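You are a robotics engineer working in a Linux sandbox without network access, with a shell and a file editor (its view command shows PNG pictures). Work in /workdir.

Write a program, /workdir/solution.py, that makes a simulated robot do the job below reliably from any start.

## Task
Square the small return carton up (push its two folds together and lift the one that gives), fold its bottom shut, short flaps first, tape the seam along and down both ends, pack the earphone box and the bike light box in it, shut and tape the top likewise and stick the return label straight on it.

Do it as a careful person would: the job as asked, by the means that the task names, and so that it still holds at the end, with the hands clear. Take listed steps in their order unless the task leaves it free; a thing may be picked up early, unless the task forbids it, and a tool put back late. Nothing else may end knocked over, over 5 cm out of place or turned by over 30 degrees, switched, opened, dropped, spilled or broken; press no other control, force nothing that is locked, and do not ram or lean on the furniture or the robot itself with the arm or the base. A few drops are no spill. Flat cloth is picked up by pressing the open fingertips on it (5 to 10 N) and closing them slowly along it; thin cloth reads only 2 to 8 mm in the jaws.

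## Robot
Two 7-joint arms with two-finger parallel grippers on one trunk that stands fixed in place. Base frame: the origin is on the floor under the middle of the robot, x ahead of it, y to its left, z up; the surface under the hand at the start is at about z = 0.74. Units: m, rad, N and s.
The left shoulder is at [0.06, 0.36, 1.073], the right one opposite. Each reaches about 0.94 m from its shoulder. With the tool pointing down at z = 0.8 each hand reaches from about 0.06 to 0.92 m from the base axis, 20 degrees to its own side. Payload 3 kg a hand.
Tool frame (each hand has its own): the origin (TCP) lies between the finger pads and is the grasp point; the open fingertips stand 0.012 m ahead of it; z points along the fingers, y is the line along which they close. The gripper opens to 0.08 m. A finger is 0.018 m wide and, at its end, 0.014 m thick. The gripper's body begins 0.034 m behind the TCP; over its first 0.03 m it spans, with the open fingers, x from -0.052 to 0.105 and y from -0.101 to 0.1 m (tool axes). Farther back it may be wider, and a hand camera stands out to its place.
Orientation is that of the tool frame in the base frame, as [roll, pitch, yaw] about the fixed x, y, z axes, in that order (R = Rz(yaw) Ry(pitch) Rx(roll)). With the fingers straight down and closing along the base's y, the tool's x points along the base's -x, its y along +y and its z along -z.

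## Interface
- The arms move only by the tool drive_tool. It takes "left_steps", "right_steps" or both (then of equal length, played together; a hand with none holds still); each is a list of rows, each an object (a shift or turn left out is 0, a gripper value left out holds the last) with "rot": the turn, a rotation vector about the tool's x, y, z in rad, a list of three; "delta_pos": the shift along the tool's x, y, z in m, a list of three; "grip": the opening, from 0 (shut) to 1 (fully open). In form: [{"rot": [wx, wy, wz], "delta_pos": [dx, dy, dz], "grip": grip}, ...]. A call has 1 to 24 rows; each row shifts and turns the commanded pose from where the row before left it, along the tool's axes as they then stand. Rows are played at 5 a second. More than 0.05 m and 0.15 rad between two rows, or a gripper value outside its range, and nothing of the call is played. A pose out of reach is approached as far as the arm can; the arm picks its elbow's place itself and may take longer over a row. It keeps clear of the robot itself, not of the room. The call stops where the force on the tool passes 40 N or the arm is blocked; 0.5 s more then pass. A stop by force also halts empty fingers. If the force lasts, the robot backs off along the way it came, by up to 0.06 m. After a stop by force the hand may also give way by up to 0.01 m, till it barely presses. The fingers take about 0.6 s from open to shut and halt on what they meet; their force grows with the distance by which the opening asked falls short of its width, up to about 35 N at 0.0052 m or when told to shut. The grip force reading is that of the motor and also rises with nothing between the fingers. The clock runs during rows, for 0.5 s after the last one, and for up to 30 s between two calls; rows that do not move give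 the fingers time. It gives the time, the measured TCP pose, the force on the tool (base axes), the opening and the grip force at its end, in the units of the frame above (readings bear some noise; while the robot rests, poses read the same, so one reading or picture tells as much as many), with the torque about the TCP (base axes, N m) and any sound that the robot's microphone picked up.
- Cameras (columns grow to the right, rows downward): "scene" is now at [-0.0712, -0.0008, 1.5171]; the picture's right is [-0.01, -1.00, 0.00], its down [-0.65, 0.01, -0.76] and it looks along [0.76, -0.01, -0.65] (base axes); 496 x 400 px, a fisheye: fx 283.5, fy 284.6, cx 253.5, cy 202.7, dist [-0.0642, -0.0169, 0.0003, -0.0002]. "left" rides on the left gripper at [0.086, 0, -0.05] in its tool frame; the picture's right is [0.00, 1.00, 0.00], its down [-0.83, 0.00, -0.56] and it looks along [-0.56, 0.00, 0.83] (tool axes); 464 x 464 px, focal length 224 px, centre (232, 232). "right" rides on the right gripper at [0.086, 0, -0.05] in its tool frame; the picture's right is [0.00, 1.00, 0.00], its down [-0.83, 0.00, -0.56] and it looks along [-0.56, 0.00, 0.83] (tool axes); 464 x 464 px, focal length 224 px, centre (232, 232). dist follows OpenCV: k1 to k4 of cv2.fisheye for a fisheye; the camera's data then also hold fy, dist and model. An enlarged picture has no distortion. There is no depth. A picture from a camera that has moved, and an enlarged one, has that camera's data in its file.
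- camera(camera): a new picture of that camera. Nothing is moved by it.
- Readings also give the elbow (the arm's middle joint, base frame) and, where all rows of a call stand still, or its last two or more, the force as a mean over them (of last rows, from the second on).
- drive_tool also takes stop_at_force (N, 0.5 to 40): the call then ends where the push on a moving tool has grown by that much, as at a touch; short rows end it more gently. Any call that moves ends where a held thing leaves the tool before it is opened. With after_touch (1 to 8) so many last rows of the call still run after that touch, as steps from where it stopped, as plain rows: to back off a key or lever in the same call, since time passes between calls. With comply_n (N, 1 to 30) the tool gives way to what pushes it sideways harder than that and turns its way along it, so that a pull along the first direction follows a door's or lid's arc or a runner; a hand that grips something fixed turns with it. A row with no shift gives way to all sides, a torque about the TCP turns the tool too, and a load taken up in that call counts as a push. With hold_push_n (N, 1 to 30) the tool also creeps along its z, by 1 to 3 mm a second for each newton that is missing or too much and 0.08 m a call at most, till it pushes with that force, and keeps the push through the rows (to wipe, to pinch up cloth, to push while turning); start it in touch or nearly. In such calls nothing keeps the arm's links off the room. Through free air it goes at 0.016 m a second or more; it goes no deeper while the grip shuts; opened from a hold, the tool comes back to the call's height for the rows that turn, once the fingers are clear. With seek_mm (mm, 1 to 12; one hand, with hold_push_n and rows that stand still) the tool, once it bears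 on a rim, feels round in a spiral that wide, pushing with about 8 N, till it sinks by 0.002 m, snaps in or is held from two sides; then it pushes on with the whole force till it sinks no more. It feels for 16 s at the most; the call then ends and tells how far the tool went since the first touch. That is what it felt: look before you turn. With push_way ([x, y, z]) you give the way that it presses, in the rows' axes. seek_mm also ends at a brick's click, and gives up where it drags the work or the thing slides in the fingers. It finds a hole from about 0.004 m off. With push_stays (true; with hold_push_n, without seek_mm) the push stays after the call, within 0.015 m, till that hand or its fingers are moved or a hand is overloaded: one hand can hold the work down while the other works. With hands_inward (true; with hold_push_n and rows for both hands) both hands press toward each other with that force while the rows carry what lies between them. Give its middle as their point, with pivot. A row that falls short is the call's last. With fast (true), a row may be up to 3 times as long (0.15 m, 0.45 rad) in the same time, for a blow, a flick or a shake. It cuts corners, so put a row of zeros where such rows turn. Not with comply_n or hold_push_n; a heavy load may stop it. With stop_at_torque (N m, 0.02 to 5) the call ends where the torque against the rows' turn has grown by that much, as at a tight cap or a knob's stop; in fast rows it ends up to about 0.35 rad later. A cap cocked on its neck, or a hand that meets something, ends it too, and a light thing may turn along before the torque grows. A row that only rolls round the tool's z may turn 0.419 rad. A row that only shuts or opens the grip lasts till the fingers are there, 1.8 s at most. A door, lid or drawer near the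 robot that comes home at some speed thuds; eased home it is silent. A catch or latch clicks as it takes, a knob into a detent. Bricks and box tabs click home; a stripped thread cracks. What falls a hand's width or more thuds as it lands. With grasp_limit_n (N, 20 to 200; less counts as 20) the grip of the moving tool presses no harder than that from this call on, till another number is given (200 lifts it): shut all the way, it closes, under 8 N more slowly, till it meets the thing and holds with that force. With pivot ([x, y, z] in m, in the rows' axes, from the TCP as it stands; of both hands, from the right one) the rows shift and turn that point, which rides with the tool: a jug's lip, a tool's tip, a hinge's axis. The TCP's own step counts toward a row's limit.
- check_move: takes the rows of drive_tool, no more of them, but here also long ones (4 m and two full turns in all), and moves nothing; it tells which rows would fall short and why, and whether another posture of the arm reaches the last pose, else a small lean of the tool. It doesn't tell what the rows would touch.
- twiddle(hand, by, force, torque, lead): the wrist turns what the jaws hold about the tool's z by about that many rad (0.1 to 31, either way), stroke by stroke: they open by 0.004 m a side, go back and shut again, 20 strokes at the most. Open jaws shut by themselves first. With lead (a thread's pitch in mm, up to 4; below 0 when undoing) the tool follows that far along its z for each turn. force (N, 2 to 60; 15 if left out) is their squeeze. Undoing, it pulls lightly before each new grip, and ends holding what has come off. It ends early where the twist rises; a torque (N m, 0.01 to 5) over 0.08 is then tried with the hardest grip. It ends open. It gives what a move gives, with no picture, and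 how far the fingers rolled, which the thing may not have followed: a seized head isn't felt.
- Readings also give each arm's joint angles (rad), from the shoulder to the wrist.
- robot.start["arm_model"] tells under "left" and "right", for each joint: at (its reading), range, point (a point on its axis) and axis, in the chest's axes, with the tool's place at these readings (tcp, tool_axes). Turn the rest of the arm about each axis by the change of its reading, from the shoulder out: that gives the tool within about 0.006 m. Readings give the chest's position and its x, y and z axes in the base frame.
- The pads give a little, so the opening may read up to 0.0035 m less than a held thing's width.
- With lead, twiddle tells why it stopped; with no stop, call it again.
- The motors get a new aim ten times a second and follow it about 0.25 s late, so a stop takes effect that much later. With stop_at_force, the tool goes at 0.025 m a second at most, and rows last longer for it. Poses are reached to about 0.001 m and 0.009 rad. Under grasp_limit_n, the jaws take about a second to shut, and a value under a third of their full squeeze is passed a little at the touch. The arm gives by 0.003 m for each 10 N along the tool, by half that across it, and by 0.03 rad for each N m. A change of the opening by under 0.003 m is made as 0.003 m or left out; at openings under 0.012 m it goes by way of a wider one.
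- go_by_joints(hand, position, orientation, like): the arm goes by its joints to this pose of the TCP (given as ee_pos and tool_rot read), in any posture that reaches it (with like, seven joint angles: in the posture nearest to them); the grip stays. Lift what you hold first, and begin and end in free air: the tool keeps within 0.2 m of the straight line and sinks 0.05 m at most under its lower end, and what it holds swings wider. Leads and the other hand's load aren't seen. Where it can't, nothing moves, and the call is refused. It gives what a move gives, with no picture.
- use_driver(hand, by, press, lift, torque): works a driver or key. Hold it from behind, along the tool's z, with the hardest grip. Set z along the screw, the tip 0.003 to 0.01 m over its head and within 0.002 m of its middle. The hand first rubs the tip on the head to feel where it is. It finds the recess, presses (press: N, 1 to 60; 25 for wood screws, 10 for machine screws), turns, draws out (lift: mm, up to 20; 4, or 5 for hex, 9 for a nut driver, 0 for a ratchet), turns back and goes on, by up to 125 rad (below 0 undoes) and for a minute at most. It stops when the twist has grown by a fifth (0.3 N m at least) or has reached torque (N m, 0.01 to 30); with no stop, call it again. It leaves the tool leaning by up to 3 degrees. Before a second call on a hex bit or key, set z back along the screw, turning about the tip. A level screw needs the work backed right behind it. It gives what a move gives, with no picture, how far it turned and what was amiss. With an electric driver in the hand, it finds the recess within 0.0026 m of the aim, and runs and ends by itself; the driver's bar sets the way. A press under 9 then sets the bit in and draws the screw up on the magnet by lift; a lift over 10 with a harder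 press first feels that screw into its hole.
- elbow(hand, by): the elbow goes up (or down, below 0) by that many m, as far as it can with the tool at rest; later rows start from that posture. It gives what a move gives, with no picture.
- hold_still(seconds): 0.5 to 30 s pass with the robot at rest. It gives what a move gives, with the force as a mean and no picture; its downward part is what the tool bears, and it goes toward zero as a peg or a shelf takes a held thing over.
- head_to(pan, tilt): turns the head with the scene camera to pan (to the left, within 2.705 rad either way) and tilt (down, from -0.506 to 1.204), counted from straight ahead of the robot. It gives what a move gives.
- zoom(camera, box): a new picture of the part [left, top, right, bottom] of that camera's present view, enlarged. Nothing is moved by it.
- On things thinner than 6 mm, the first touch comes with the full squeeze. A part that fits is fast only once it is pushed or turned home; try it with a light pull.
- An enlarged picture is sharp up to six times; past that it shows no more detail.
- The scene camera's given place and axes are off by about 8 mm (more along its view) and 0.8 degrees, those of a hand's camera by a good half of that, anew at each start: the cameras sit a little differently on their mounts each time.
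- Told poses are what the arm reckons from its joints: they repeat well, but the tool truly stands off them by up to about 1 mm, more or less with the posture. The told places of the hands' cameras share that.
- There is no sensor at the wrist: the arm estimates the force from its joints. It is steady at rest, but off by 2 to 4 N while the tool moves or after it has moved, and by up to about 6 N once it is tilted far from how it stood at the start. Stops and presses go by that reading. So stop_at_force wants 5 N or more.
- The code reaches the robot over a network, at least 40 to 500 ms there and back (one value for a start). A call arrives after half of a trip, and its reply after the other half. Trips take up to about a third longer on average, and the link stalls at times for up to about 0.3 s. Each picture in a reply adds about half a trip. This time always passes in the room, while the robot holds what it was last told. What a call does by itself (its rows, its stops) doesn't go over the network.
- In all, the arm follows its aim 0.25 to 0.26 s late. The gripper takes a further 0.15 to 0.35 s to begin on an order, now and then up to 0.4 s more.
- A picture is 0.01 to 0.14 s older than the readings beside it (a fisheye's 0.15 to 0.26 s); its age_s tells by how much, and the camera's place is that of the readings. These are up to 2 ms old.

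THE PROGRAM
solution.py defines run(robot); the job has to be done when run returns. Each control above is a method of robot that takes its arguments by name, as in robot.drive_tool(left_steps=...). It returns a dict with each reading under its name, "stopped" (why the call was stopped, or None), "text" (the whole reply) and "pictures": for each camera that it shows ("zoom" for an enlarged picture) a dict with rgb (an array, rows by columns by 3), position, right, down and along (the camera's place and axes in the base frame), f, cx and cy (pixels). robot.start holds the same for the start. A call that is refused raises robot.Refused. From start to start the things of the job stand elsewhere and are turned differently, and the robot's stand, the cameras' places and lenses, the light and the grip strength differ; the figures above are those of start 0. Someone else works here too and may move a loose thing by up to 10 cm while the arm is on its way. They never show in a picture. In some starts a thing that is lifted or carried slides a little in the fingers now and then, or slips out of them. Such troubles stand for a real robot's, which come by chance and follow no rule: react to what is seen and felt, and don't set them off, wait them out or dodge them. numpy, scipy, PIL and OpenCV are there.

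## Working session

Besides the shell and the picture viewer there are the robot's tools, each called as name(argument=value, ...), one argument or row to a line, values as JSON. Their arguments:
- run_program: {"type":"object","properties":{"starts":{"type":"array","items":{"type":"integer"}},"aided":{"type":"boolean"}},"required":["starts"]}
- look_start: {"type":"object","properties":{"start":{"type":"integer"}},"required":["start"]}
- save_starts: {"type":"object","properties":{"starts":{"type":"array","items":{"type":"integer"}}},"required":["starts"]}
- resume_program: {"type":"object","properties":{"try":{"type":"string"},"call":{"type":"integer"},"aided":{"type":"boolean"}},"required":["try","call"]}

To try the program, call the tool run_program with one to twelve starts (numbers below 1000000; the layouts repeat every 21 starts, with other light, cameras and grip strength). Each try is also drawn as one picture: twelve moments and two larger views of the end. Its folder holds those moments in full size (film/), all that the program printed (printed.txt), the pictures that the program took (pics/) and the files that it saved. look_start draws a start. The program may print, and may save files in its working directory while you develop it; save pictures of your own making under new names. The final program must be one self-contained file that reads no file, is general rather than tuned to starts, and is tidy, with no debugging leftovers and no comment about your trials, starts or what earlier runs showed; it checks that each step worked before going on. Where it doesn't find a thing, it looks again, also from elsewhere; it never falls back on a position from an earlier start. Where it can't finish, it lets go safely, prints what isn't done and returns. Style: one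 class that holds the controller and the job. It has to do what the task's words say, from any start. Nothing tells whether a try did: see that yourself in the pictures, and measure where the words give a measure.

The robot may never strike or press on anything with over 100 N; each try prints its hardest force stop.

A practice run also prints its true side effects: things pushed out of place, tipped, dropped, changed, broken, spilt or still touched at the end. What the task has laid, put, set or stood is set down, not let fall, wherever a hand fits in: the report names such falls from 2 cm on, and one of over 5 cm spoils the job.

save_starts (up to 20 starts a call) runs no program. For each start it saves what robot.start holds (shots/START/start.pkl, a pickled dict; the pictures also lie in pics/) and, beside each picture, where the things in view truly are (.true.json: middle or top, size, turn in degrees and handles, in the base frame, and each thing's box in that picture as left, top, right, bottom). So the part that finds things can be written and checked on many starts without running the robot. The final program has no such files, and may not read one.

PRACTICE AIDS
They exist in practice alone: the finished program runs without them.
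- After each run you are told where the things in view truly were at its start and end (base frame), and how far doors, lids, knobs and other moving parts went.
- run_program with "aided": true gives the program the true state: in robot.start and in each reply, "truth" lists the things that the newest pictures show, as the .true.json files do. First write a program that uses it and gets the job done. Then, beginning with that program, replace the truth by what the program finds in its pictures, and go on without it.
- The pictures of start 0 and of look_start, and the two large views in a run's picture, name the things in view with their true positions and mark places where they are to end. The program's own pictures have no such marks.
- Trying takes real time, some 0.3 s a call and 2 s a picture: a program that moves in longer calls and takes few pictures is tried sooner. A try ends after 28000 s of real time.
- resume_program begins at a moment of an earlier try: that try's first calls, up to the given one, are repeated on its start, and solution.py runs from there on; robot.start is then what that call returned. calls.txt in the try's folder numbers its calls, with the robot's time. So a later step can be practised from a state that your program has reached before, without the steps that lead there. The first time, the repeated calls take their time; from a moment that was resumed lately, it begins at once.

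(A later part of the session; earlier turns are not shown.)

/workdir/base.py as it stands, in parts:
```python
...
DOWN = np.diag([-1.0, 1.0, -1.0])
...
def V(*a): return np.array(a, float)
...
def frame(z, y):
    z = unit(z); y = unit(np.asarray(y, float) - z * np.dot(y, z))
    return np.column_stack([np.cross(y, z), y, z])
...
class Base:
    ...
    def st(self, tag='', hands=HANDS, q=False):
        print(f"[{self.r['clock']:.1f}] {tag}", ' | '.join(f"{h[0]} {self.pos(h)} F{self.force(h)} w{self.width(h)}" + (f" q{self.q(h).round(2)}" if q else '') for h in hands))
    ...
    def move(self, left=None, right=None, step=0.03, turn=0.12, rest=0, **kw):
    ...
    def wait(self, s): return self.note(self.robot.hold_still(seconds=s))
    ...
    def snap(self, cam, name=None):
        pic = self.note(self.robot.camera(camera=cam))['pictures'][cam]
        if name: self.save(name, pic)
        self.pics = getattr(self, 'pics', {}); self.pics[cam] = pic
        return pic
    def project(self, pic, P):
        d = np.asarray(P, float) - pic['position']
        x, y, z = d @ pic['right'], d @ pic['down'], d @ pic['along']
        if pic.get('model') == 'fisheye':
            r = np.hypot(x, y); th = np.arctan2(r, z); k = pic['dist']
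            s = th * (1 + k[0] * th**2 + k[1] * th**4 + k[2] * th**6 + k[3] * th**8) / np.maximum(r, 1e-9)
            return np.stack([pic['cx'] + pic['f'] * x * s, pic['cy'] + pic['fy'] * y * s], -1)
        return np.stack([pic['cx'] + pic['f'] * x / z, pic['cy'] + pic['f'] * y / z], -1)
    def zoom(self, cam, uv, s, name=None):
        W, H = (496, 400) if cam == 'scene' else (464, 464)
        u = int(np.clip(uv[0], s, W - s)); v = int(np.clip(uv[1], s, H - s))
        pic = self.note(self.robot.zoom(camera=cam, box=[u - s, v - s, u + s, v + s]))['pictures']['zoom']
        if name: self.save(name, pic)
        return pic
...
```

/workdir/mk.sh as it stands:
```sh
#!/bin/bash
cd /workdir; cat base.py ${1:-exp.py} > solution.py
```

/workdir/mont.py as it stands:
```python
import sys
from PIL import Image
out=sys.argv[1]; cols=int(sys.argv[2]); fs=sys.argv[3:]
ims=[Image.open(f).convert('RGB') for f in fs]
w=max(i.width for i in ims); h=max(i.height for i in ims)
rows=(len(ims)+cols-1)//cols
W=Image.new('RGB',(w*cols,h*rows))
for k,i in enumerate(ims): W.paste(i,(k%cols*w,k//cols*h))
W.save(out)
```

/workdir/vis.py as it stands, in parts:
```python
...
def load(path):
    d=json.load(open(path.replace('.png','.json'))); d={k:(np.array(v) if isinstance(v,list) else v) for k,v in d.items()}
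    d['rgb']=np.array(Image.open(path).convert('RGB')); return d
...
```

```bash
cd /workdir; for r in 030 032 033 035 036 037 038; do echo "=== $r"; awk '/^def run|^def [a-z_]+\(b|^ROLLER|^def gunR|^def lab/{f=1} f' runs/${r}_start3/solution.py; done
```

```text
=== 030
ROLLER=V(-0.1935,-0.0345,-0.002)
HOME={'left':V(0.04,-0.46,0,2.6,0,1.0,0.03),'right':V(0.13,-0.29,0,2.44,0,1.0,0.13)}
def gunR(lam,yaw=0):
    return Rz(yaw)@Ry(-lam)@np.column_stack([V(0,0,1),V(1,0,0),V(0,1,0)])
def run(robot):
    b=Base(robot)
    b.wait(0.5); b.cmd={h:(b.pos(h),b.rot(h)) for h in HANDS}; b.st('start',q=True)
    C=Rz(-19); c=V(0.663,-0.020,0); zh=0.912
    def W(p,R): return (c+C@np.asarray(p,float),C@R)
    b.go('right',b.pos('right')+V(-0.04,-0.10,0.03)); b.st(q=True)
    b.jump('right',V(0.55,-0.30,1.0),DOWN,HOME['right']); b.st(q=True); b.tr()
    b.go('right',V(0.668,-0.279,0.87),DOWN,0.05); b.go('right',V(0.668,-0.279,0.769),step=0.02,rest=1); r=b.grip('right',0); b.st('grasp')
    b.go('right',V(0.668,-0.279,0.90),step=0.02); b.st(); b.go('right',V(0.64,-0.29,1.12))
    def gp(x,z,lam): R=gunR(lam); return W(V(x,0,zh+z)-R@ROLLER,R)
    p,R=gp(0.15,0.04,-5)
    b.go('right',p+C@V(-0.03,-0.12,0),R); b.st(q=True); b.snap('scene','s'); b.go('right',p,R); b.st(q=True); b.snap('scene','s')
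    b.go('right',*gp(0.145,-0.05,-20),step=0.015,rest=2); b.st(q=True); b.snap('scene','s'); b.tr()
=== 032
ROLLER=V(-0.1935,-0.0345,-0.002)
def gunR(lam,yaw=0):
    return Rz(yaw)@Ry(-lam)@np.column_stack([V(0,0,1),V(1,0,0),V(0,1,0)])
def run(robot):
    b=Base(robot)
    b.wait(0.5); b.cmd={h:(b.pos(h),b.rot(h)) for h in HANDS}; b.st('start',q=True)
    C=Rz(-19); c=V(0.619,-0.007,0); zh=0.912
    def W(p,R): return (c+C@np.asarray(p,float),C@R)
    def gp(x,z,lam): R=gunR(lam); return W(V(x,0,zh+z)-R@ROLLER,R)
    def rl(tag):
        p=C.T@(b.pos('right')+b.rot('right')@ROLLER-c)-V(0,0,zh)
        print(f"[{b.r['clock']:.1f}]",tag,'roller',p,'F',C.T@b.force('right'),'T',C.T@np.array(b.r['right_torque']),'Fl',C.T@b.force('left'))
    def see(n): pic=b.snap('scene'); b.zoom('scene',b.project(pic,c+C@V(-0.11,0,zh-0.02)),45,n); b.tr(cam=None)
    b.go('right',*gp(-0.06,0.0105,10),step=0.004,turn=0.05,rest=2); rl('top')
    s=np.radians(30); R=frame([0,-np.sin(s),-np.cos(s)],[1,0,0])
    b.go('left',*W(V(0.04,0.10,zh+0.08),R)); b.st(q=True)
    b.go('left',*W(V(0.04,0.066,zh+0.022),R),rest=2); b.st()
    b.go('left',*W(V(0.04,0.066,zh+0.012),R),step=0.003,rest=2); b.st(); b.tr()
    b.go('right',*gp(-0.1135,0.0105,30),step=0.004,turn=0.05,rest=2); rl('edge'); see('edge')
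    b.move(right=[gp(-0.1135-0.006*np.sin(np.radians(a)),0.0035+0.007*np.cos(np.radians(a)),30+a*0.4) for a in range(0,91,10)],step=0.004,rest=2); rl('round'); b.st(q=True)
    b.go('right',*gp(-0.1195,-0.05,66),step=0.004,rest=2); rl('down'); see('down'); b.st(q=True)
    for lam in [50,42,36,30,24]:
        b.go('right',*gp(-0.1195,-0.05,lam),turn=0.04,rest=2); rl(lam)
    see('cut')
    b.go('right',*gp(-0.16,-0.05,24),step=0.004,rest=2); rl('off'); see('off')
    b.go('right',*gp(-0.17,0.05,24),step=0.01,rest=2); rl('off'); see('off')
=== 033
ROLLER=V(-0.1935,-0.0345,-0.002)
HOME={'left':V(0.04,-0.46,0,2.6,0,1.0,0.03),'right':V(0.13,-0.29,0,2.44,0,1.0,0.13)}
def gunR(lam,yaw=0):
    return Rz(yaw)@Ry(-lam)@np.column_stack([V(0,0,1),V(1,0,0),V(0,1,0)])
def clamp(s,c,yaw,th,zc,gap,off=-0.02):
    e=np.interp(th,[0,90,180],[45,0,-30]); er=np.radians(e)
    R=frame([0,-s*np.cos(er),-np.sin(er)],[s,0,0])
    p=V(0,s*(0.0785+gap+0.012*np.cos(er)+0.008*abs(np.sin(er))),0.012*np.sin(er)+0.009*np.sign(e)*(1-np.cos(er))+off)
    F=Rz(yaw)@Ry(th)
    return V(c[0],c[1],zc)+F@p,F@R,0.08
def run(robot):
    b=Base(robot)
    b.wait(0.5); b.cmd={h:(b.pos(h),b.rot(h)) for h in HANDS}
    def where(near):
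        b.snap('scene'); t=b.truth['inside']; y=t['yaw']; y=(y-near+90)%180-90+near
        print('  carton',t['top'],y); return V(*t['top'][:2],0),y
    b.move(left=(b.pos('left')+V(-0.03,0.08,0.1),),right=(V(0.55,-0.1,1.2),gunR(0,-17)))
    b.go('right',V(0.64,-0.29,1.1)); b.go('right',V(0.668,-0.279,0.95),DOWN); b.st(q=True)
    b.go('right',V(0.668,-0.279,0.79),step=0.02); b.go('right',V(0.668,-0.279,0.769),step=0.005,rest=1); b.st('gun down'); b.grip('right',0.05); b.go('right',V(0.668,-0.279,0.98))
    c,yaw=where(-18); print(b.truth['red tape gun'])
    b.zoom('scene',b.project(b.pics['scene'],c+V(-0.05,0,0.88)),50,'taped')
    def both(th,z,gap,cc=None): return {h:clamp(s,c if cc is None else cc,yaw,th,z,gap) for h,s in (('left',1),('right',-1))}
    b.move(**both(0,0.98,0.04)); b.move(**both(0,0.864,0.012),rest=1); b.st(q=True)
    b.move(**both(0,0.864,-0.004),step=0.003,rest=2); b.st('clamp'); b.tr()
    c2=V(0.665,0.0,0)
    b.move(**both(0,0.94,-0.004,c2),step=0.01,rest=2); b.st('lift'); b.tr()
    for t0 in (0,60,120):
        w=[both(t,0.94,-0.004,c2) for t in range(t0+5,t0+61,5)]
        b.move(left=[x['left'] for x in w],right=[x['right'] for x in w],rest=2); b.st(str(t0+60)); b.snap('scene','flip'); b.tr(cam=None); print(b.truth.get('carton'))
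    b.move(**both(180,0.80,-0.004,c2),step=0.015,rest=2); b.st('low')
    b.move(**both(180,0.790,-0.004,c2),step=0.003,rest=2); b.st('down')
    b.move(**both(180,0.790,0.015,c2),step=0.005); b.move(**both(180,0.97,0.06,c2)); b.st(q=True)
    c,yaw=where(-18); b.tr(full=True); b.snap('scene','up')
    C=Rz(yaw); zh=0.84
    def W(p,R,g=None): return (c+C@np.asarray(p,float),C@R,g)
    def spread(a,gap=0):
        q=np.radians(a); t=np.radians(np.interp(a,[0,90],[25,10])); r=0.055
        R=frame([0,-np.sin(t),-np.cos(t)],[1,0,0])
        return W(V(0,0.075,zh)+r*V(0,np.sin(q),np.cos(q))+(0.002+gap)*V(0,-np.cos(q),np.sin(q))-R@V(0.009*np.cos(q),0,0.012*np.sin(q)),R,0.03)
    p,R,g=spread(0,0.02)
    b.move(left=(p+V(0,0,0.08),R,g),right=W(V(0,-0.0767,0.99),DOWN,0.05)); b.st(q=True)
    b.go('right',*W(V(0,-0.0767,0.90),DOWN)); b.grip('right',0); b.st('pinch')
    b.go('left',p,R,g,rest=1); b.snap('scene','pre')
    for a0 in (0,30,60):
        b.move(left=[spread(a) for a in range(a0,a0+36,5)],rest=2); b.st(str(a0+35)); b.tr()
    b.wait(6); b.go('left',b.cmd['left'][0]+V(0,0,0.13),step=0.02); b.grip('right',0.05); b.move(right=[W(V(0,-0.0767,0.99),DOWN),(V(0.55,-0.3,1.05),DOWN)])
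    b.tr('spread',full=True); b.snap('scene','spread')
    e=b.truth['earphone box']; print(e)
    t=np.radians(16); R0=frame([0,np.sin(t),-np.cos(t)],[1,0,0]); ye=(e['yaw']+90)%180-90
    b.move(left=[(V(0.62,0.3,1.0),),(V(*e['centre'][:2],0.86),Rz(ye)@R0,0.08)]); b.go('left',V(*e['centre'][:2],0.7735),step=0.02,rest=1); b.grip('left',0,grasp_limit_n=20); b.st('box',q=True); print(b.r['left_finger_force'])
    c,yaw=where(-18); C=Rz(yaw)
    b.move(left=[(V(*e['centre'][:2],0.99),),W(V(0,0.012,0.99),R0)],rest=1); b.snap('left','above')
    for z in (0.90,0.84,0.81,0.795,0.785):
        b.go('left',*W(V(0,0.012,z),R0),step=0.01,rest=2); b.st(str(z),hands=['left']); b.tr()
    b.snap('scene','in'); b.grip('left',0.075); b.go('left',*W(V(0,0.012,1.0),R0),step=0.015); b.snap('left','packed'); b.tr(full=True,cam=None)
=== 035
ROLLER=V(-0.1935,-0.0345,-0.002)
def gunR(lam,yaw=0):
    return Rz(yaw)@Ry(-lam)@np.column_stack([V(0,0,1),V(1,0,0),V(0,1,0)])
def run(robot):
    b=Base(robot)
    def where(near):
        b.snap('scene'); t=b.truth['inside']; y=t['yaw']; y=(y-near+90)%180-90+near
        print('  carton',t['top'],y); return V(*t['top'][:2],0),y
    b.go('left',b.pos('left')+V(0,0.03,0.06),rest=3); b.cmd={h:(b.pos(h),b.rot(h)) for h in HANDS}
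    c,yaw=where(-18); C=Rz(yaw); zh=0.912
    def W(p,R): return (c+C@np.asarray(p,float),C@R)
    def gp(x,z,lam): R=gunR(lam); return W(V(x,0,zh+z)-R@ROLLER,R)
    def rl(tag):
        p=C.T@(b.pos('right')+b.rot('right')@ROLLER-c)-V(0,0,zh)
        print(f"[{b.r['clock']:.1f}]",tag,p,'F',(C.T@b.force('right')).round(1),'Ty',(C.T@np.array(b.r['right_torque']))[1].round(2),'Fl',(C.T@b.force('left')).round(1),b.width('right'))
    b.go('right',*gp(-0.15,0.04,45))
    s=np.radians(13); R=frame([0,-np.sin(s),-np.cos(s)],[1,0,0])
    b.go('left',*W(V(0.05,0.065,0.95),R)); b.go('left',*W(V(0.05,0.065,0.921),R),step=0.006,rest=2); rl('hold')
    b.go('right',*gp(-0.10,0.03,45)); b.go('right',*gp(-0.10,0.0105,45),step=0.004,rest=2); rl('top')
    b.go('right',*gp(-0.1135,0.0105,50),step=0.004,rest=2); rl('edge')
    for a0 in (0,30,60):
        b.move(right=[gp(-0.1135-0.006*np.sin(np.radians(a)),0.0035+0.007*np.cos(np.radians(a)),50+a*0.2) for a in range(a0+10,a0+31,10)],step=0.004,rest=2); rl('round')
    for z in (-0.015,-0.03,-0.045,-0.06):
        b.go('right',*gp(-0.1195,z,68),step=0.004,rest=2); rl('down')
    where(-18)
    b.go('right',*gp(-0.1215,-0.06,35),turn=0.05,rest=2); rl('cut')
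    b.go('right',*gp(-0.16,-0.06,35),step=0.01)
    b.move(left=(b.cmd['left'][0]+V(0,0,0.04),)); b.move(left=(b.pos('left')+V(-0.03,0.2,0.06),),right=gp(-0.16,0.06,20))
    b.go('right',V(0.6,-0.2,1.2),gunR(0,-17))
    c,yaw=where(-18); C=Rz(yaw)
    b.zoom('scene',b.project(b.pics['scene'],c+V(-0.05,0,0.88)),50,'taped')
    b.go('left',*W(V(-0.03,0,0.96),DOWN)); b.go('left',*W(V(-0.03,0,0.920),DOWN),step=0.006,rest=2); rl('hold')
    p,R=gp(0.15,0.04,-5); b.go('right',p+C@V(-0.03,-0.12,0),R); b.go('right',p,R)
    b.go('right',*gp(0.14,-0.05,-25),step=0.015,rest=2); rl('behind'); b.st(q=True)
    for x in (0.127,0.123,0.119,0.115,0.111):
        b.go('right',*gp(x,-0.05,-25),step=0.004,rest=2); rl(x)
    for z in (-0.035,-0.02,-0.005):
        b.go('right',*gp(0.111,z,-25),step=0.004,rest=2); rl('up')
    b.move(right=[gp(0.1135-0.002*np.cos(np.radians(a)),0.0035+0.007*np.sin(np.radians(a)),-25+a/9) for a in range(0,91,15)],step=0.004,rest=2); rl('edge')
    b.go('right',*gp(0.085,0.0105,-15),step=0.004,rest=2); rl('top'); where(-18)
    b.go('right',*gp(0.085,0.0105,-45),turn=0.05,rest=2); rl('top tilt')
    b.go('right',*gp(0.085,0.05,-30)); b.move(left=(b.cmd['left'][0]+V(0,0,0.04),)); b.go('right',V(0.6,-0.3,1.2),gunR(0,-17))
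    p,R=b.look_pose(c+C@V(0.11,0,0.89),0.2,150-360,35); b.go('left',V(0.7,0.15,1.05),Rz(-90)@DOWN); b.go('left',V(0.76,0.0,1.03),Rz(-170)@DOWN); b.snap('left','far')
=== 036
def lab(az,t):
    t=np.radians(t); return Rz(az)@frame([np.cos(t),0,-np.sin(t)],V(np.sin(t),0,np.cos(t)))
def run(robot):
    b=Base(robot)
    def L(tag):
        pic=b.snap('right'); b.zoom('right',(232,300),120,tag); t=b.truth['return label']; print(tag,t['centre'],t['yaw'],t['tilt'],t['foot_top_z'],t['size'],b.force('right'),b.width('right'))
    R=lab(0,52); z=R[:,2]; n=R[:,1]; y=-0.425; xe=0.712; zl=0.815; g=0.03
    def at(a,gap=0):
        q=np.radians(a); edge=V(xe-0.024*np.cos(q),y,zl+0.024*np.sin(q))
        return edge+0.004*z+n*(g/2-gap)
    b.go('right',V(0.62,y,0.97),lab(0,90),g); b.go('right',at(0,0.008)-0.05*z,R); b.st(q=True,hands=['right'])
    b.go('right',at(0,0.008),step=0.01,rest=1); L('pre')
    b.move(right=[(at(a),) for a in (0,10,20,30)],step=0.004,rest=1); L('30')
    b.move(right=[(at(a),) for a in (40,52)],step=0.004,rest=1); L('52')
    p=at(52)
    b.move(right=[(p-n*(g-w)/2,R,w) for w in (0.024,0.018,0.012,0.006,0.0)],rest=3); L('shut')
    p=b.cmd['right'][0]
    b.go('right',p+V(-0.02,0,0.01),step=0.005,rest=1); L('pull1')
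    b.go('right',p+V(-0.06,0,0.04),step=0.01,rest=1); L('pull2')
    b.go('right',p+V(-0.08,0,0.13),step=0.02,rest=1); L('up')
    b.go('right',V(0.63,-0.05,0.90),step=0.03,rest=2); L('over'); b.st(q=True,hands=['right'])
    pic=b.snap('scene'); b.zoom('scene',b.project(pic,V(0.67,-0.05,0.85)),45,'scene')
=== 037
def lab(az,t):
    t=np.radians(t); return Rz(az)@frame([np.cos(t),0,-np.sin(t)],V(np.sin(t),0,np.cos(t)))
def run(robot):
    b=Base(robot); b.wait(0.5); b.cmd={h:(b.pos(h),b.rot(h)) for h in HANDS}
    def L(tag,h='right'):
        pic=b.snap(h,tag); t=b.truth['return label']; print(tag,t['centre'],t['yaw'],t['tilt'],t['foot_top_z'],b.force('right'),b.width('right'),b.pos('right'))
    R=lab(0,52); z=R[:,2]; n=R[:,1]; y=-0.05; zs=0.7527; far=V(0.745,y,zs)
    def at(a): q=np.radians(a); return far+0.07*V(-np.cos(q),0,np.sin(q))-0.024*z
    b.go('right',at(58)+V(0,0,0.02)); b.go('right',at(58),step=0.005,rest=1); L('touch')
    b.move(right=[(at(a),) for a in (50,40,30,20)],step=0.005,rest=1); L('20')
    b.move(right=[(at(a),) for a in (15,10,5,1)],step=0.003,rest=1); L('flat')
    p=b.cmd['right'][0]
    b.move(right=[(p+n*w/2,R,w) for w in (0.012,0.02)],rest=3); L('open')
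    p=b.cmd['right'][0]
    b.go('right',p+V(-0.035,0,0.003),step=0.004,rest=1); L('back')
    b.go('right',p+V(-0.05,0,0.07),step=0.01,rest=1); L('away')
    b.go('right',V(0.70,y,0.80),frame([0,0,-1],[1,0,0]),0.03); b.go('right',V(0.70,y,0.761),step=0.005,rest=2); L('press'); b.go('right',V(0.70,y,0.80)); L('after')
    b.go('right',V(0.67,y,0.80)); b.go('right',V(0.67,y,0.761),step=0.005,rest=2); b.go('right',V(0.67,y,0.83)); L('after2')
=== 038
def lab(az,t):
    t=np.radians(t); return Rz(az)@frame([np.cos(t),0,-np.sin(t)],V(np.sin(t),0,np.cos(t)))
def run(robot):
    b=Base(robot); b.wait(0.5); b.cmd={h:(b.pos(h),b.rot(h)) for h in HANDS}
    def L(tag,h='right'):
        pic=b.snap(h,tag); t=b.truth['return label']; print(tag,t['centre'],t['yaw'],t['tilt'],t['foot_top_z'],b.force('right'),b.force('left'),b.pos('right'))
    R=lab(0,52); z=R[:,2]; n=R[:,1]; y=-0.05; zs=0.7527; far=V(0.745,y,zs)
    def at(a): q=np.radians(a); return far+0.07*V(-np.cos(q),0,np.sin(q))-0.024*z
    b.go('right',at(58)+V(0,0,0.02)); b.go('right',at(58),step=0.005)
    b.move(right=[(at(a),) for a in (50,40,30,20,15,10,5,1)],step=0.004,rest=1); L('flat')
    def lp(x,s,h):
        s=np.radians(s); Rl=frame([0,-np.sin(s),-np.cos(s)],[1,0,0])
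        return V(x+0.012+0.0065,y,zs+h)-Rl@V(0.009,0,0.012),Rl,0.024
    b.go('left',*lp(0.70,40,0)[:1] and (lp(0.70,40,0)[0]+V(0.02,0.15,0.12),lp(0.70,40,0)[1],0.024))
    ok=None
    for s in (20,30,40):
        for x in (0.69,0.70,0.71,0.73):
            p,Rl,g=lp(x,s,0); rows=b.rows({'left':[(p,Rl,g)]},0.05,0.15)['left']
            t=robot.check_move(left_steps=rows)['text']; print(s,x,t[:150].replace('\n',' '))
            if 'other arm' not in t:
                ok=ok or (x,s); break
    x,s=ok or (0.74,40)
    b.go('left',*lp(x,s,0.015)); b.go('left',*lp(x,s,-0.004),step=0.004,rest=2); L('pinned')
    p=b.cmd['right'][0]
    b.move(right=[(p+n*w/2,R,w) for w in (0.012,0.02)],rest=3); L('open')
    p=b.cmd['right'][0]
    for d in (0.004,0.008,0.012,0.018,0.035):
        b.go('right',p+V(-d,0,0.1*d),step=0.003,rest=2); print(d,b.pos('right')-p,b.force('right'))
    L('back')
    b.go('right',p+V(-0.06,-0.05,0.07),step=0.01,rest=1); L('away')
    b.go('right',V(0.55,-0.25,0.95))
    b.go('left',*lp(x,s,0.03)); b.snap('left','l'); print(b.truth['return label'])
    b.go('left',V(0.68,y,0.80),frame([0,0,-1],[1,0,0]),0.024); b.go('left',V(0.68,y,0.761),step=0.005,rest=2); L('press','left'); b.go('left',V(0.68,y,0.83)); L('after','left')
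```

View /workdir/start0/pics/000_scene.png

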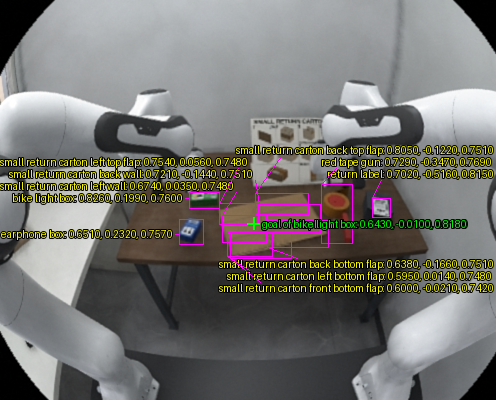

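```bash
cd /workdir; python3 tmp/lay.py | head -60; python3 - <<'E'
import json
d=json.load(open('shots/3/pics/000_scene.true.json'))
for t in (d if isinstance(d,list) else d.get('things',d)): print(t)
E
ls tmp pics | head -80
```

```text
 0 earp 0.65  0.23   72 r0.60 bike 0.83  0.20    5 r0.78 red  0.73 -0.35   -7 labe -- flat 0.702 -0.072 -75.0
 1 earp 0.61  0.44   65 r0.56 bike 0.64  0.56  -48 r0.61 red  -- labe -- flat 0.694 0.161 -62.0
 2 earp 0.63  0.41  -59 r0.57 bike 0.73  0.26  -91 r0.68 red  0.70 -0.26   11 labe -- flat 0.693 -0.003 -75.0
 3 earp 0.61  0.41   27 r0.55 bike 0.89  0.08  -93 r0.88 red  0.72 -0.26    0 labe 0.77 -0.42  -90 flat 0.695 0.030 -90.0
 4 earp 0.61  0.41  -32 r0.55 bike 0.80  0.47 -116 r0.75 red  0.74 -0.13   -5 labe 0.75 -0.35  -64 flat 0.682 0.146 -69.0
 5 earp 0.87  0.26   32 r0.82 bike 0.65  0.40  148 r0.60 red  -- labe -- flat 0.671 0.130 -83.0
 6 earp 0.64  0.39 -146 r0.58 bike 0.78  0.33  105 r0.72 red  0.71 -0.25    9 labe 0.66 -0.46  -55 flat 0.667 0.015 -88.0
 7 earp 0.60  0.48  149 r0.55 bike 0.84  0.34  141 r0.79 red  0.72 -0.21    0 labe -- flat 0.673 0.069 -95.0
 8 earp 0.90  0.13  -43 r0.87 bike 0.77  0.45 -126 r0.72 red  0.76 -0.29    6 labe 0.81 -0.52  -82 flat 0.679 -0.000 -80.0
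 9 earp 0.58  0.32  111 r0.53 bike 0.83  0.33  -40 r0.77 red  0.72 -0.31    0 labe 0.77 -0.47  -90 flat 0.695 -0.020 -90.0
10 earp 0.78  0.35   -1 r0.72 bike 0.92  0.30  164 r0.86 red  0.76 -0.25    4 labe 0.78 -0.48  -74 flat 0.706 0.034 -106.0
11 earp 0.71  0.31  180 r0.66 bike 0.81  0.39 -151 r0.75 red  0.72 -0.21   -1 labe 0.74 -0.43 -117 flat 0.695 0.031 -90.0
12 earp 0.70  0.41   88 r0.64 bike 0.90  0.31    0 r0.84 red  0.72 -0.21    0 labe 0.77 -0.38  -90 flat 0.695 0.080 -90.0
13 earp 0.71  0.36  -84 r0.65 bike 0.85  0.35   47 r0.79 red  0.88 -0.22    1 labe 0.72 -0.38  -73 flat 0.680 0.098 -95.0
14 earp 0.69  0.33 -177 r0.63 bike 0.84  0.40 -166 r0.78 red  0.77 -0.21    0 labe -- flat 0.745 0.080 -90.0
15 earp 0.69  0.42  -38 r0.63 bike 0.94  0.29  127 r0.88 red  -- labe -- flat 0.666 0.106 -85.0
16 earp 0.87  0.12   29 r0.85 bike 0.72  0.27  105 r0.67 red  0.75 -0.32   -4 labe 0.66 -0.50  -86 flat 0.682 -0.048 -71.0
17 earp 0.78  0.38  -17 r0.72 bike 0.66  0.38   41 r0.60 red  -- labe -- flat 0.681 0.116 -104.0
18 earp 0.73  0.22 -105 r0.68 bike 0.81  0.45 -121 r0.76 red  0.79 -0.29    5 labe 0.73 -0.47 -100 flat 0.706 -0.042 -103.0
19 earp 0.67  0.40    8 r0.61 bike 0.89  0.08  125 r0.87 red  0.72 -0.26    0 labe 0.77 -0.42  -90 flat 0.695 0.030 -90.0
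{'name': 'earphone box', 'centre': [0.612, 0.407, 0.757], 'size': [0.054, 0.088, 0.034], 'yaw': 27.0, 'tilt': 0, 'foot_top_z': [0.74, 0.774], 'box': [145, 235, 171, 259]}
{'name': 'small return carton inside', 'top': [0.653, 0.105, 0.818], 'size': [0.208, 0.138], 'yaw': -90.0}
{'name': 'bike light box', 'centre': [0.892, 0.083, 0.76], 'size': [0.046, 0.115, 0.04], 'yaw': -93.0, 'tilt': 0, 'foot_top_z': [0.74, 0.78], 'box': [240, 190, 254, 214]}
{'name': 'return label', 'centre': [0.738, -0.425, 0.815], 'size': [0.066, 0.1, 0.0], 'yaw': -90.0, 'tilt': 0, 'foot_top_z': [0.814, 0.816], 'box': [361, 209, 381, 226]}
{'name': 'red tape gun', 'centre': [0.719, -0.262, 0.769], 'size': [0.307, 0.125, 0.058], 'yaw': 0.0, 'tilt': 0, 'foot_top_z': [0.74, 0.798], 'handles': [[0.625, -0.279, 0.769]], 'box': [313, 204, 347, 262]}
{'name': 'small return carton back bottom flap', 'centre': [0.609, -0.045, 0.751], 'handles': [[0.579, -0.081, 0.751]], 'moves': 'turns', 'axis': [0.0, -1.0, 0.0], 'pivot': [0.647, -0.045, 0.751], 'now': 0.0, 'shut_open': [90.0, 0.0], 'box': [247, 245, 308, 263]}
{'name': 'small return carton back wall', 'centre': [0.695, -0.045, 0.751], 'moves': 'turns', 'axis': [-1.0, 0.0, 0.0], 'pivot': [0.695, -0.155, 0.749], 'now': 178.0, 'shut_open': [90.0, 0.0], 'box': [247, 226, 307, 247]}
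{'name': 'small return carton left bottom flap', 'centre': [0.613, 0.14, 0.748], 'handles': [[0.583, 0.116, 0.749]], 'moves': 'turns', 'axis': [0.0, -1.0, 0.03], 'pivot': [0.651, 0.14, 0.748], 'now': 0.0, 'shut_open': [90.0, 0.0], 'box': [206, 244, 247, 261]}
{'name': 'small return carton back top flap', 'centre': [0.781, -0.045, 0.751], 'handles': [[0.811, -0.045, 0.751]], 'moves': 'turns', 'axis': [0.0, 1.0, 0.0], 'pivot': [0.743, -0.045, 0.751], 'now': 0.0, 'shut_open': [90.0, 0.0], 'box': [249, 215, 303, 228]}
{'name': 'small return carton front bottom flap', 'centre': [0.609, 0.105, 0.742], 'handles': [[0.579, 0.141, 0.742]], 'moves': 'turns', 'axis': [0.0, 1.0, 0.0], 'pivot': [0.647, 0.105, 0.742], 'now': 0.0, 'shut_open': [90.0, 0.0], 'box': [206, 247, 265, 263]}
{'name': 'label feeder', 'centre': [0.771, -0.425, 0.777], 'size': [0.12, 0.118, 0.075], 'yaw': -90.0, 'tilt': 0, 'foot_top_z': [0.74, 0.815], 'box': [349, 203, 384, 235]}
{'name': 'small return carton left wall', 'centre': [0.695, 0.14, 0.748], 'moves': 'turns', 'axis': [-1.0, 0.0, 0.0], 'pivot': [0.695, 0.065, 0.749], 'now': 2.0, 'shut_open': [90.0, 0.0], 'box': [208, 228, 248, 244]}
{'name': 'small return carton left top flap', 'centre': [0.777, 0.14, 0.748], 'handles': [[0.807, 0.14, 0.748]], 'moves': 'turns', 'axis': [0.0, 1.0, -0.03], 'pivot': [0.739, 0.14, 0.748], 'now': 0.0, 'shut_open': [90.0, 0.0], 'box': [212, 215, 249, 228]}
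{'name': 'small return carton front top flap', 'centre': [0.781, 0.105, 0.742], 'handles': [[0.811, 0.105, 0.742]], 'moves': 'turns', 'axis': [0.0, -1.0, 0.0], 'pivot': [0.743, 0.105, 0.742], 'now': 0.0, 'shut_open': [90.0, 0.0]}
pics:

tmp:
all.png
k1.py
k2.py
k3.py
lay.py
m.png
m2.png
```

```bash
cd /workdir; ls runs/033_start3 runs/033_start3/film runs/026_start3 runs/026_start3/film; python3 -c "
from PIL import Image
import glob
for f in sorted(glob.glob('runs/033_start3/film/*'))[:2]: print(f, Image.open(f).size)"
```

```text
runs/026_start3:
calls.txt
film
film.png
pics
printed.txt
solution.py
v01_l.png
v02_r.png
v03_r.png
v04_r.png
v05_s.png

runs/026_start3/film:
00_231s.png
01_245s.png
02_262s.png
03_263s.png
04_265s.png
05_271s.png
06_275s.png
07_277s.png
08_282s.png
09_283s.png
10_286s.png
11_286s.png

runs/033_start3:
calls.txt
film
film.png
pics
printed.txt
solution.py
v01_taped.png
v02_flip.png
v03_flip.png
v04_flip.png
v05_up.png
v06_pre.png
v07_spread.png
v08_above.png
v09_in.png
v10_packed.png

runs/033_start3/film:
00_368s.png
01_410s.png
02_447s.png
03_454s.png
04_461s.png
05_470s.png
06_480s.png
07_500s.png
08_506s.png
09_513s.png
10_518s.png
11_523s.png
runs/033_start3/film/00_368s.png (640, 400)
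runs/033_start3/film/01_410s.png (640, 400)
```

```bash
cd /workdir; python3 mont.py tmp/m.png 2 runs/033_start3/film/{06,09,10}*.png runs/026_start3/film/05*.png
```

```text
(no output)
```

View /workdir/tmp/m.png

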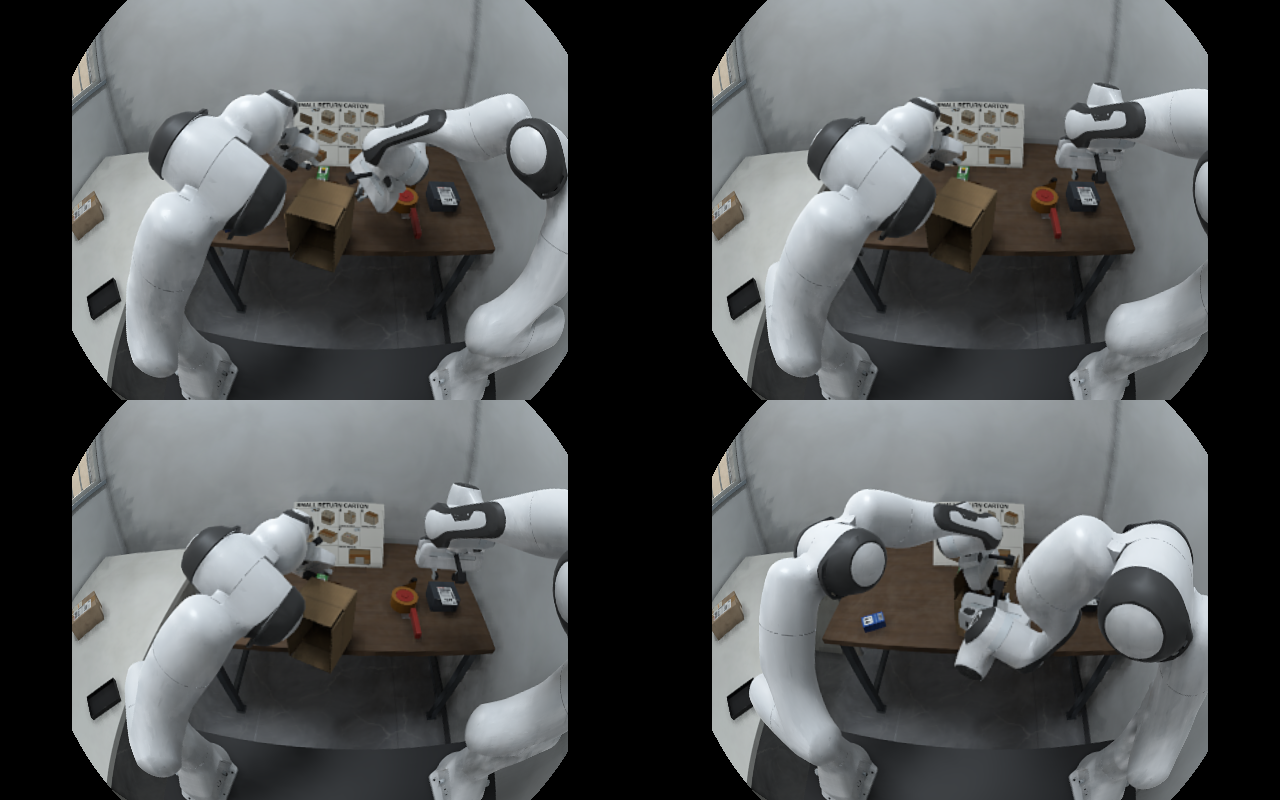

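```bash
cd /workdir; cat > exp.py <<'E'
import time
def run(robot):
    b=Base(robot); print('t0',time.time())
    R=frame([0,0,-1],[1,0,0])
    b.move(left=(V(0.62,0.0,1.0),R,0.08),right=(V(0.5,-0.4,1.1),DOWN))
    print(R[:,0]); b.st(q=True)
    pic=b.snap('scene'); b.zoom('scene',b.project(pic,V(0.62,0,1.09)),70,'hand')
    for k in range(3): b.wait(20)
    print('t1',time.time())
E
./mk.sh
```

```text
(no output)
```

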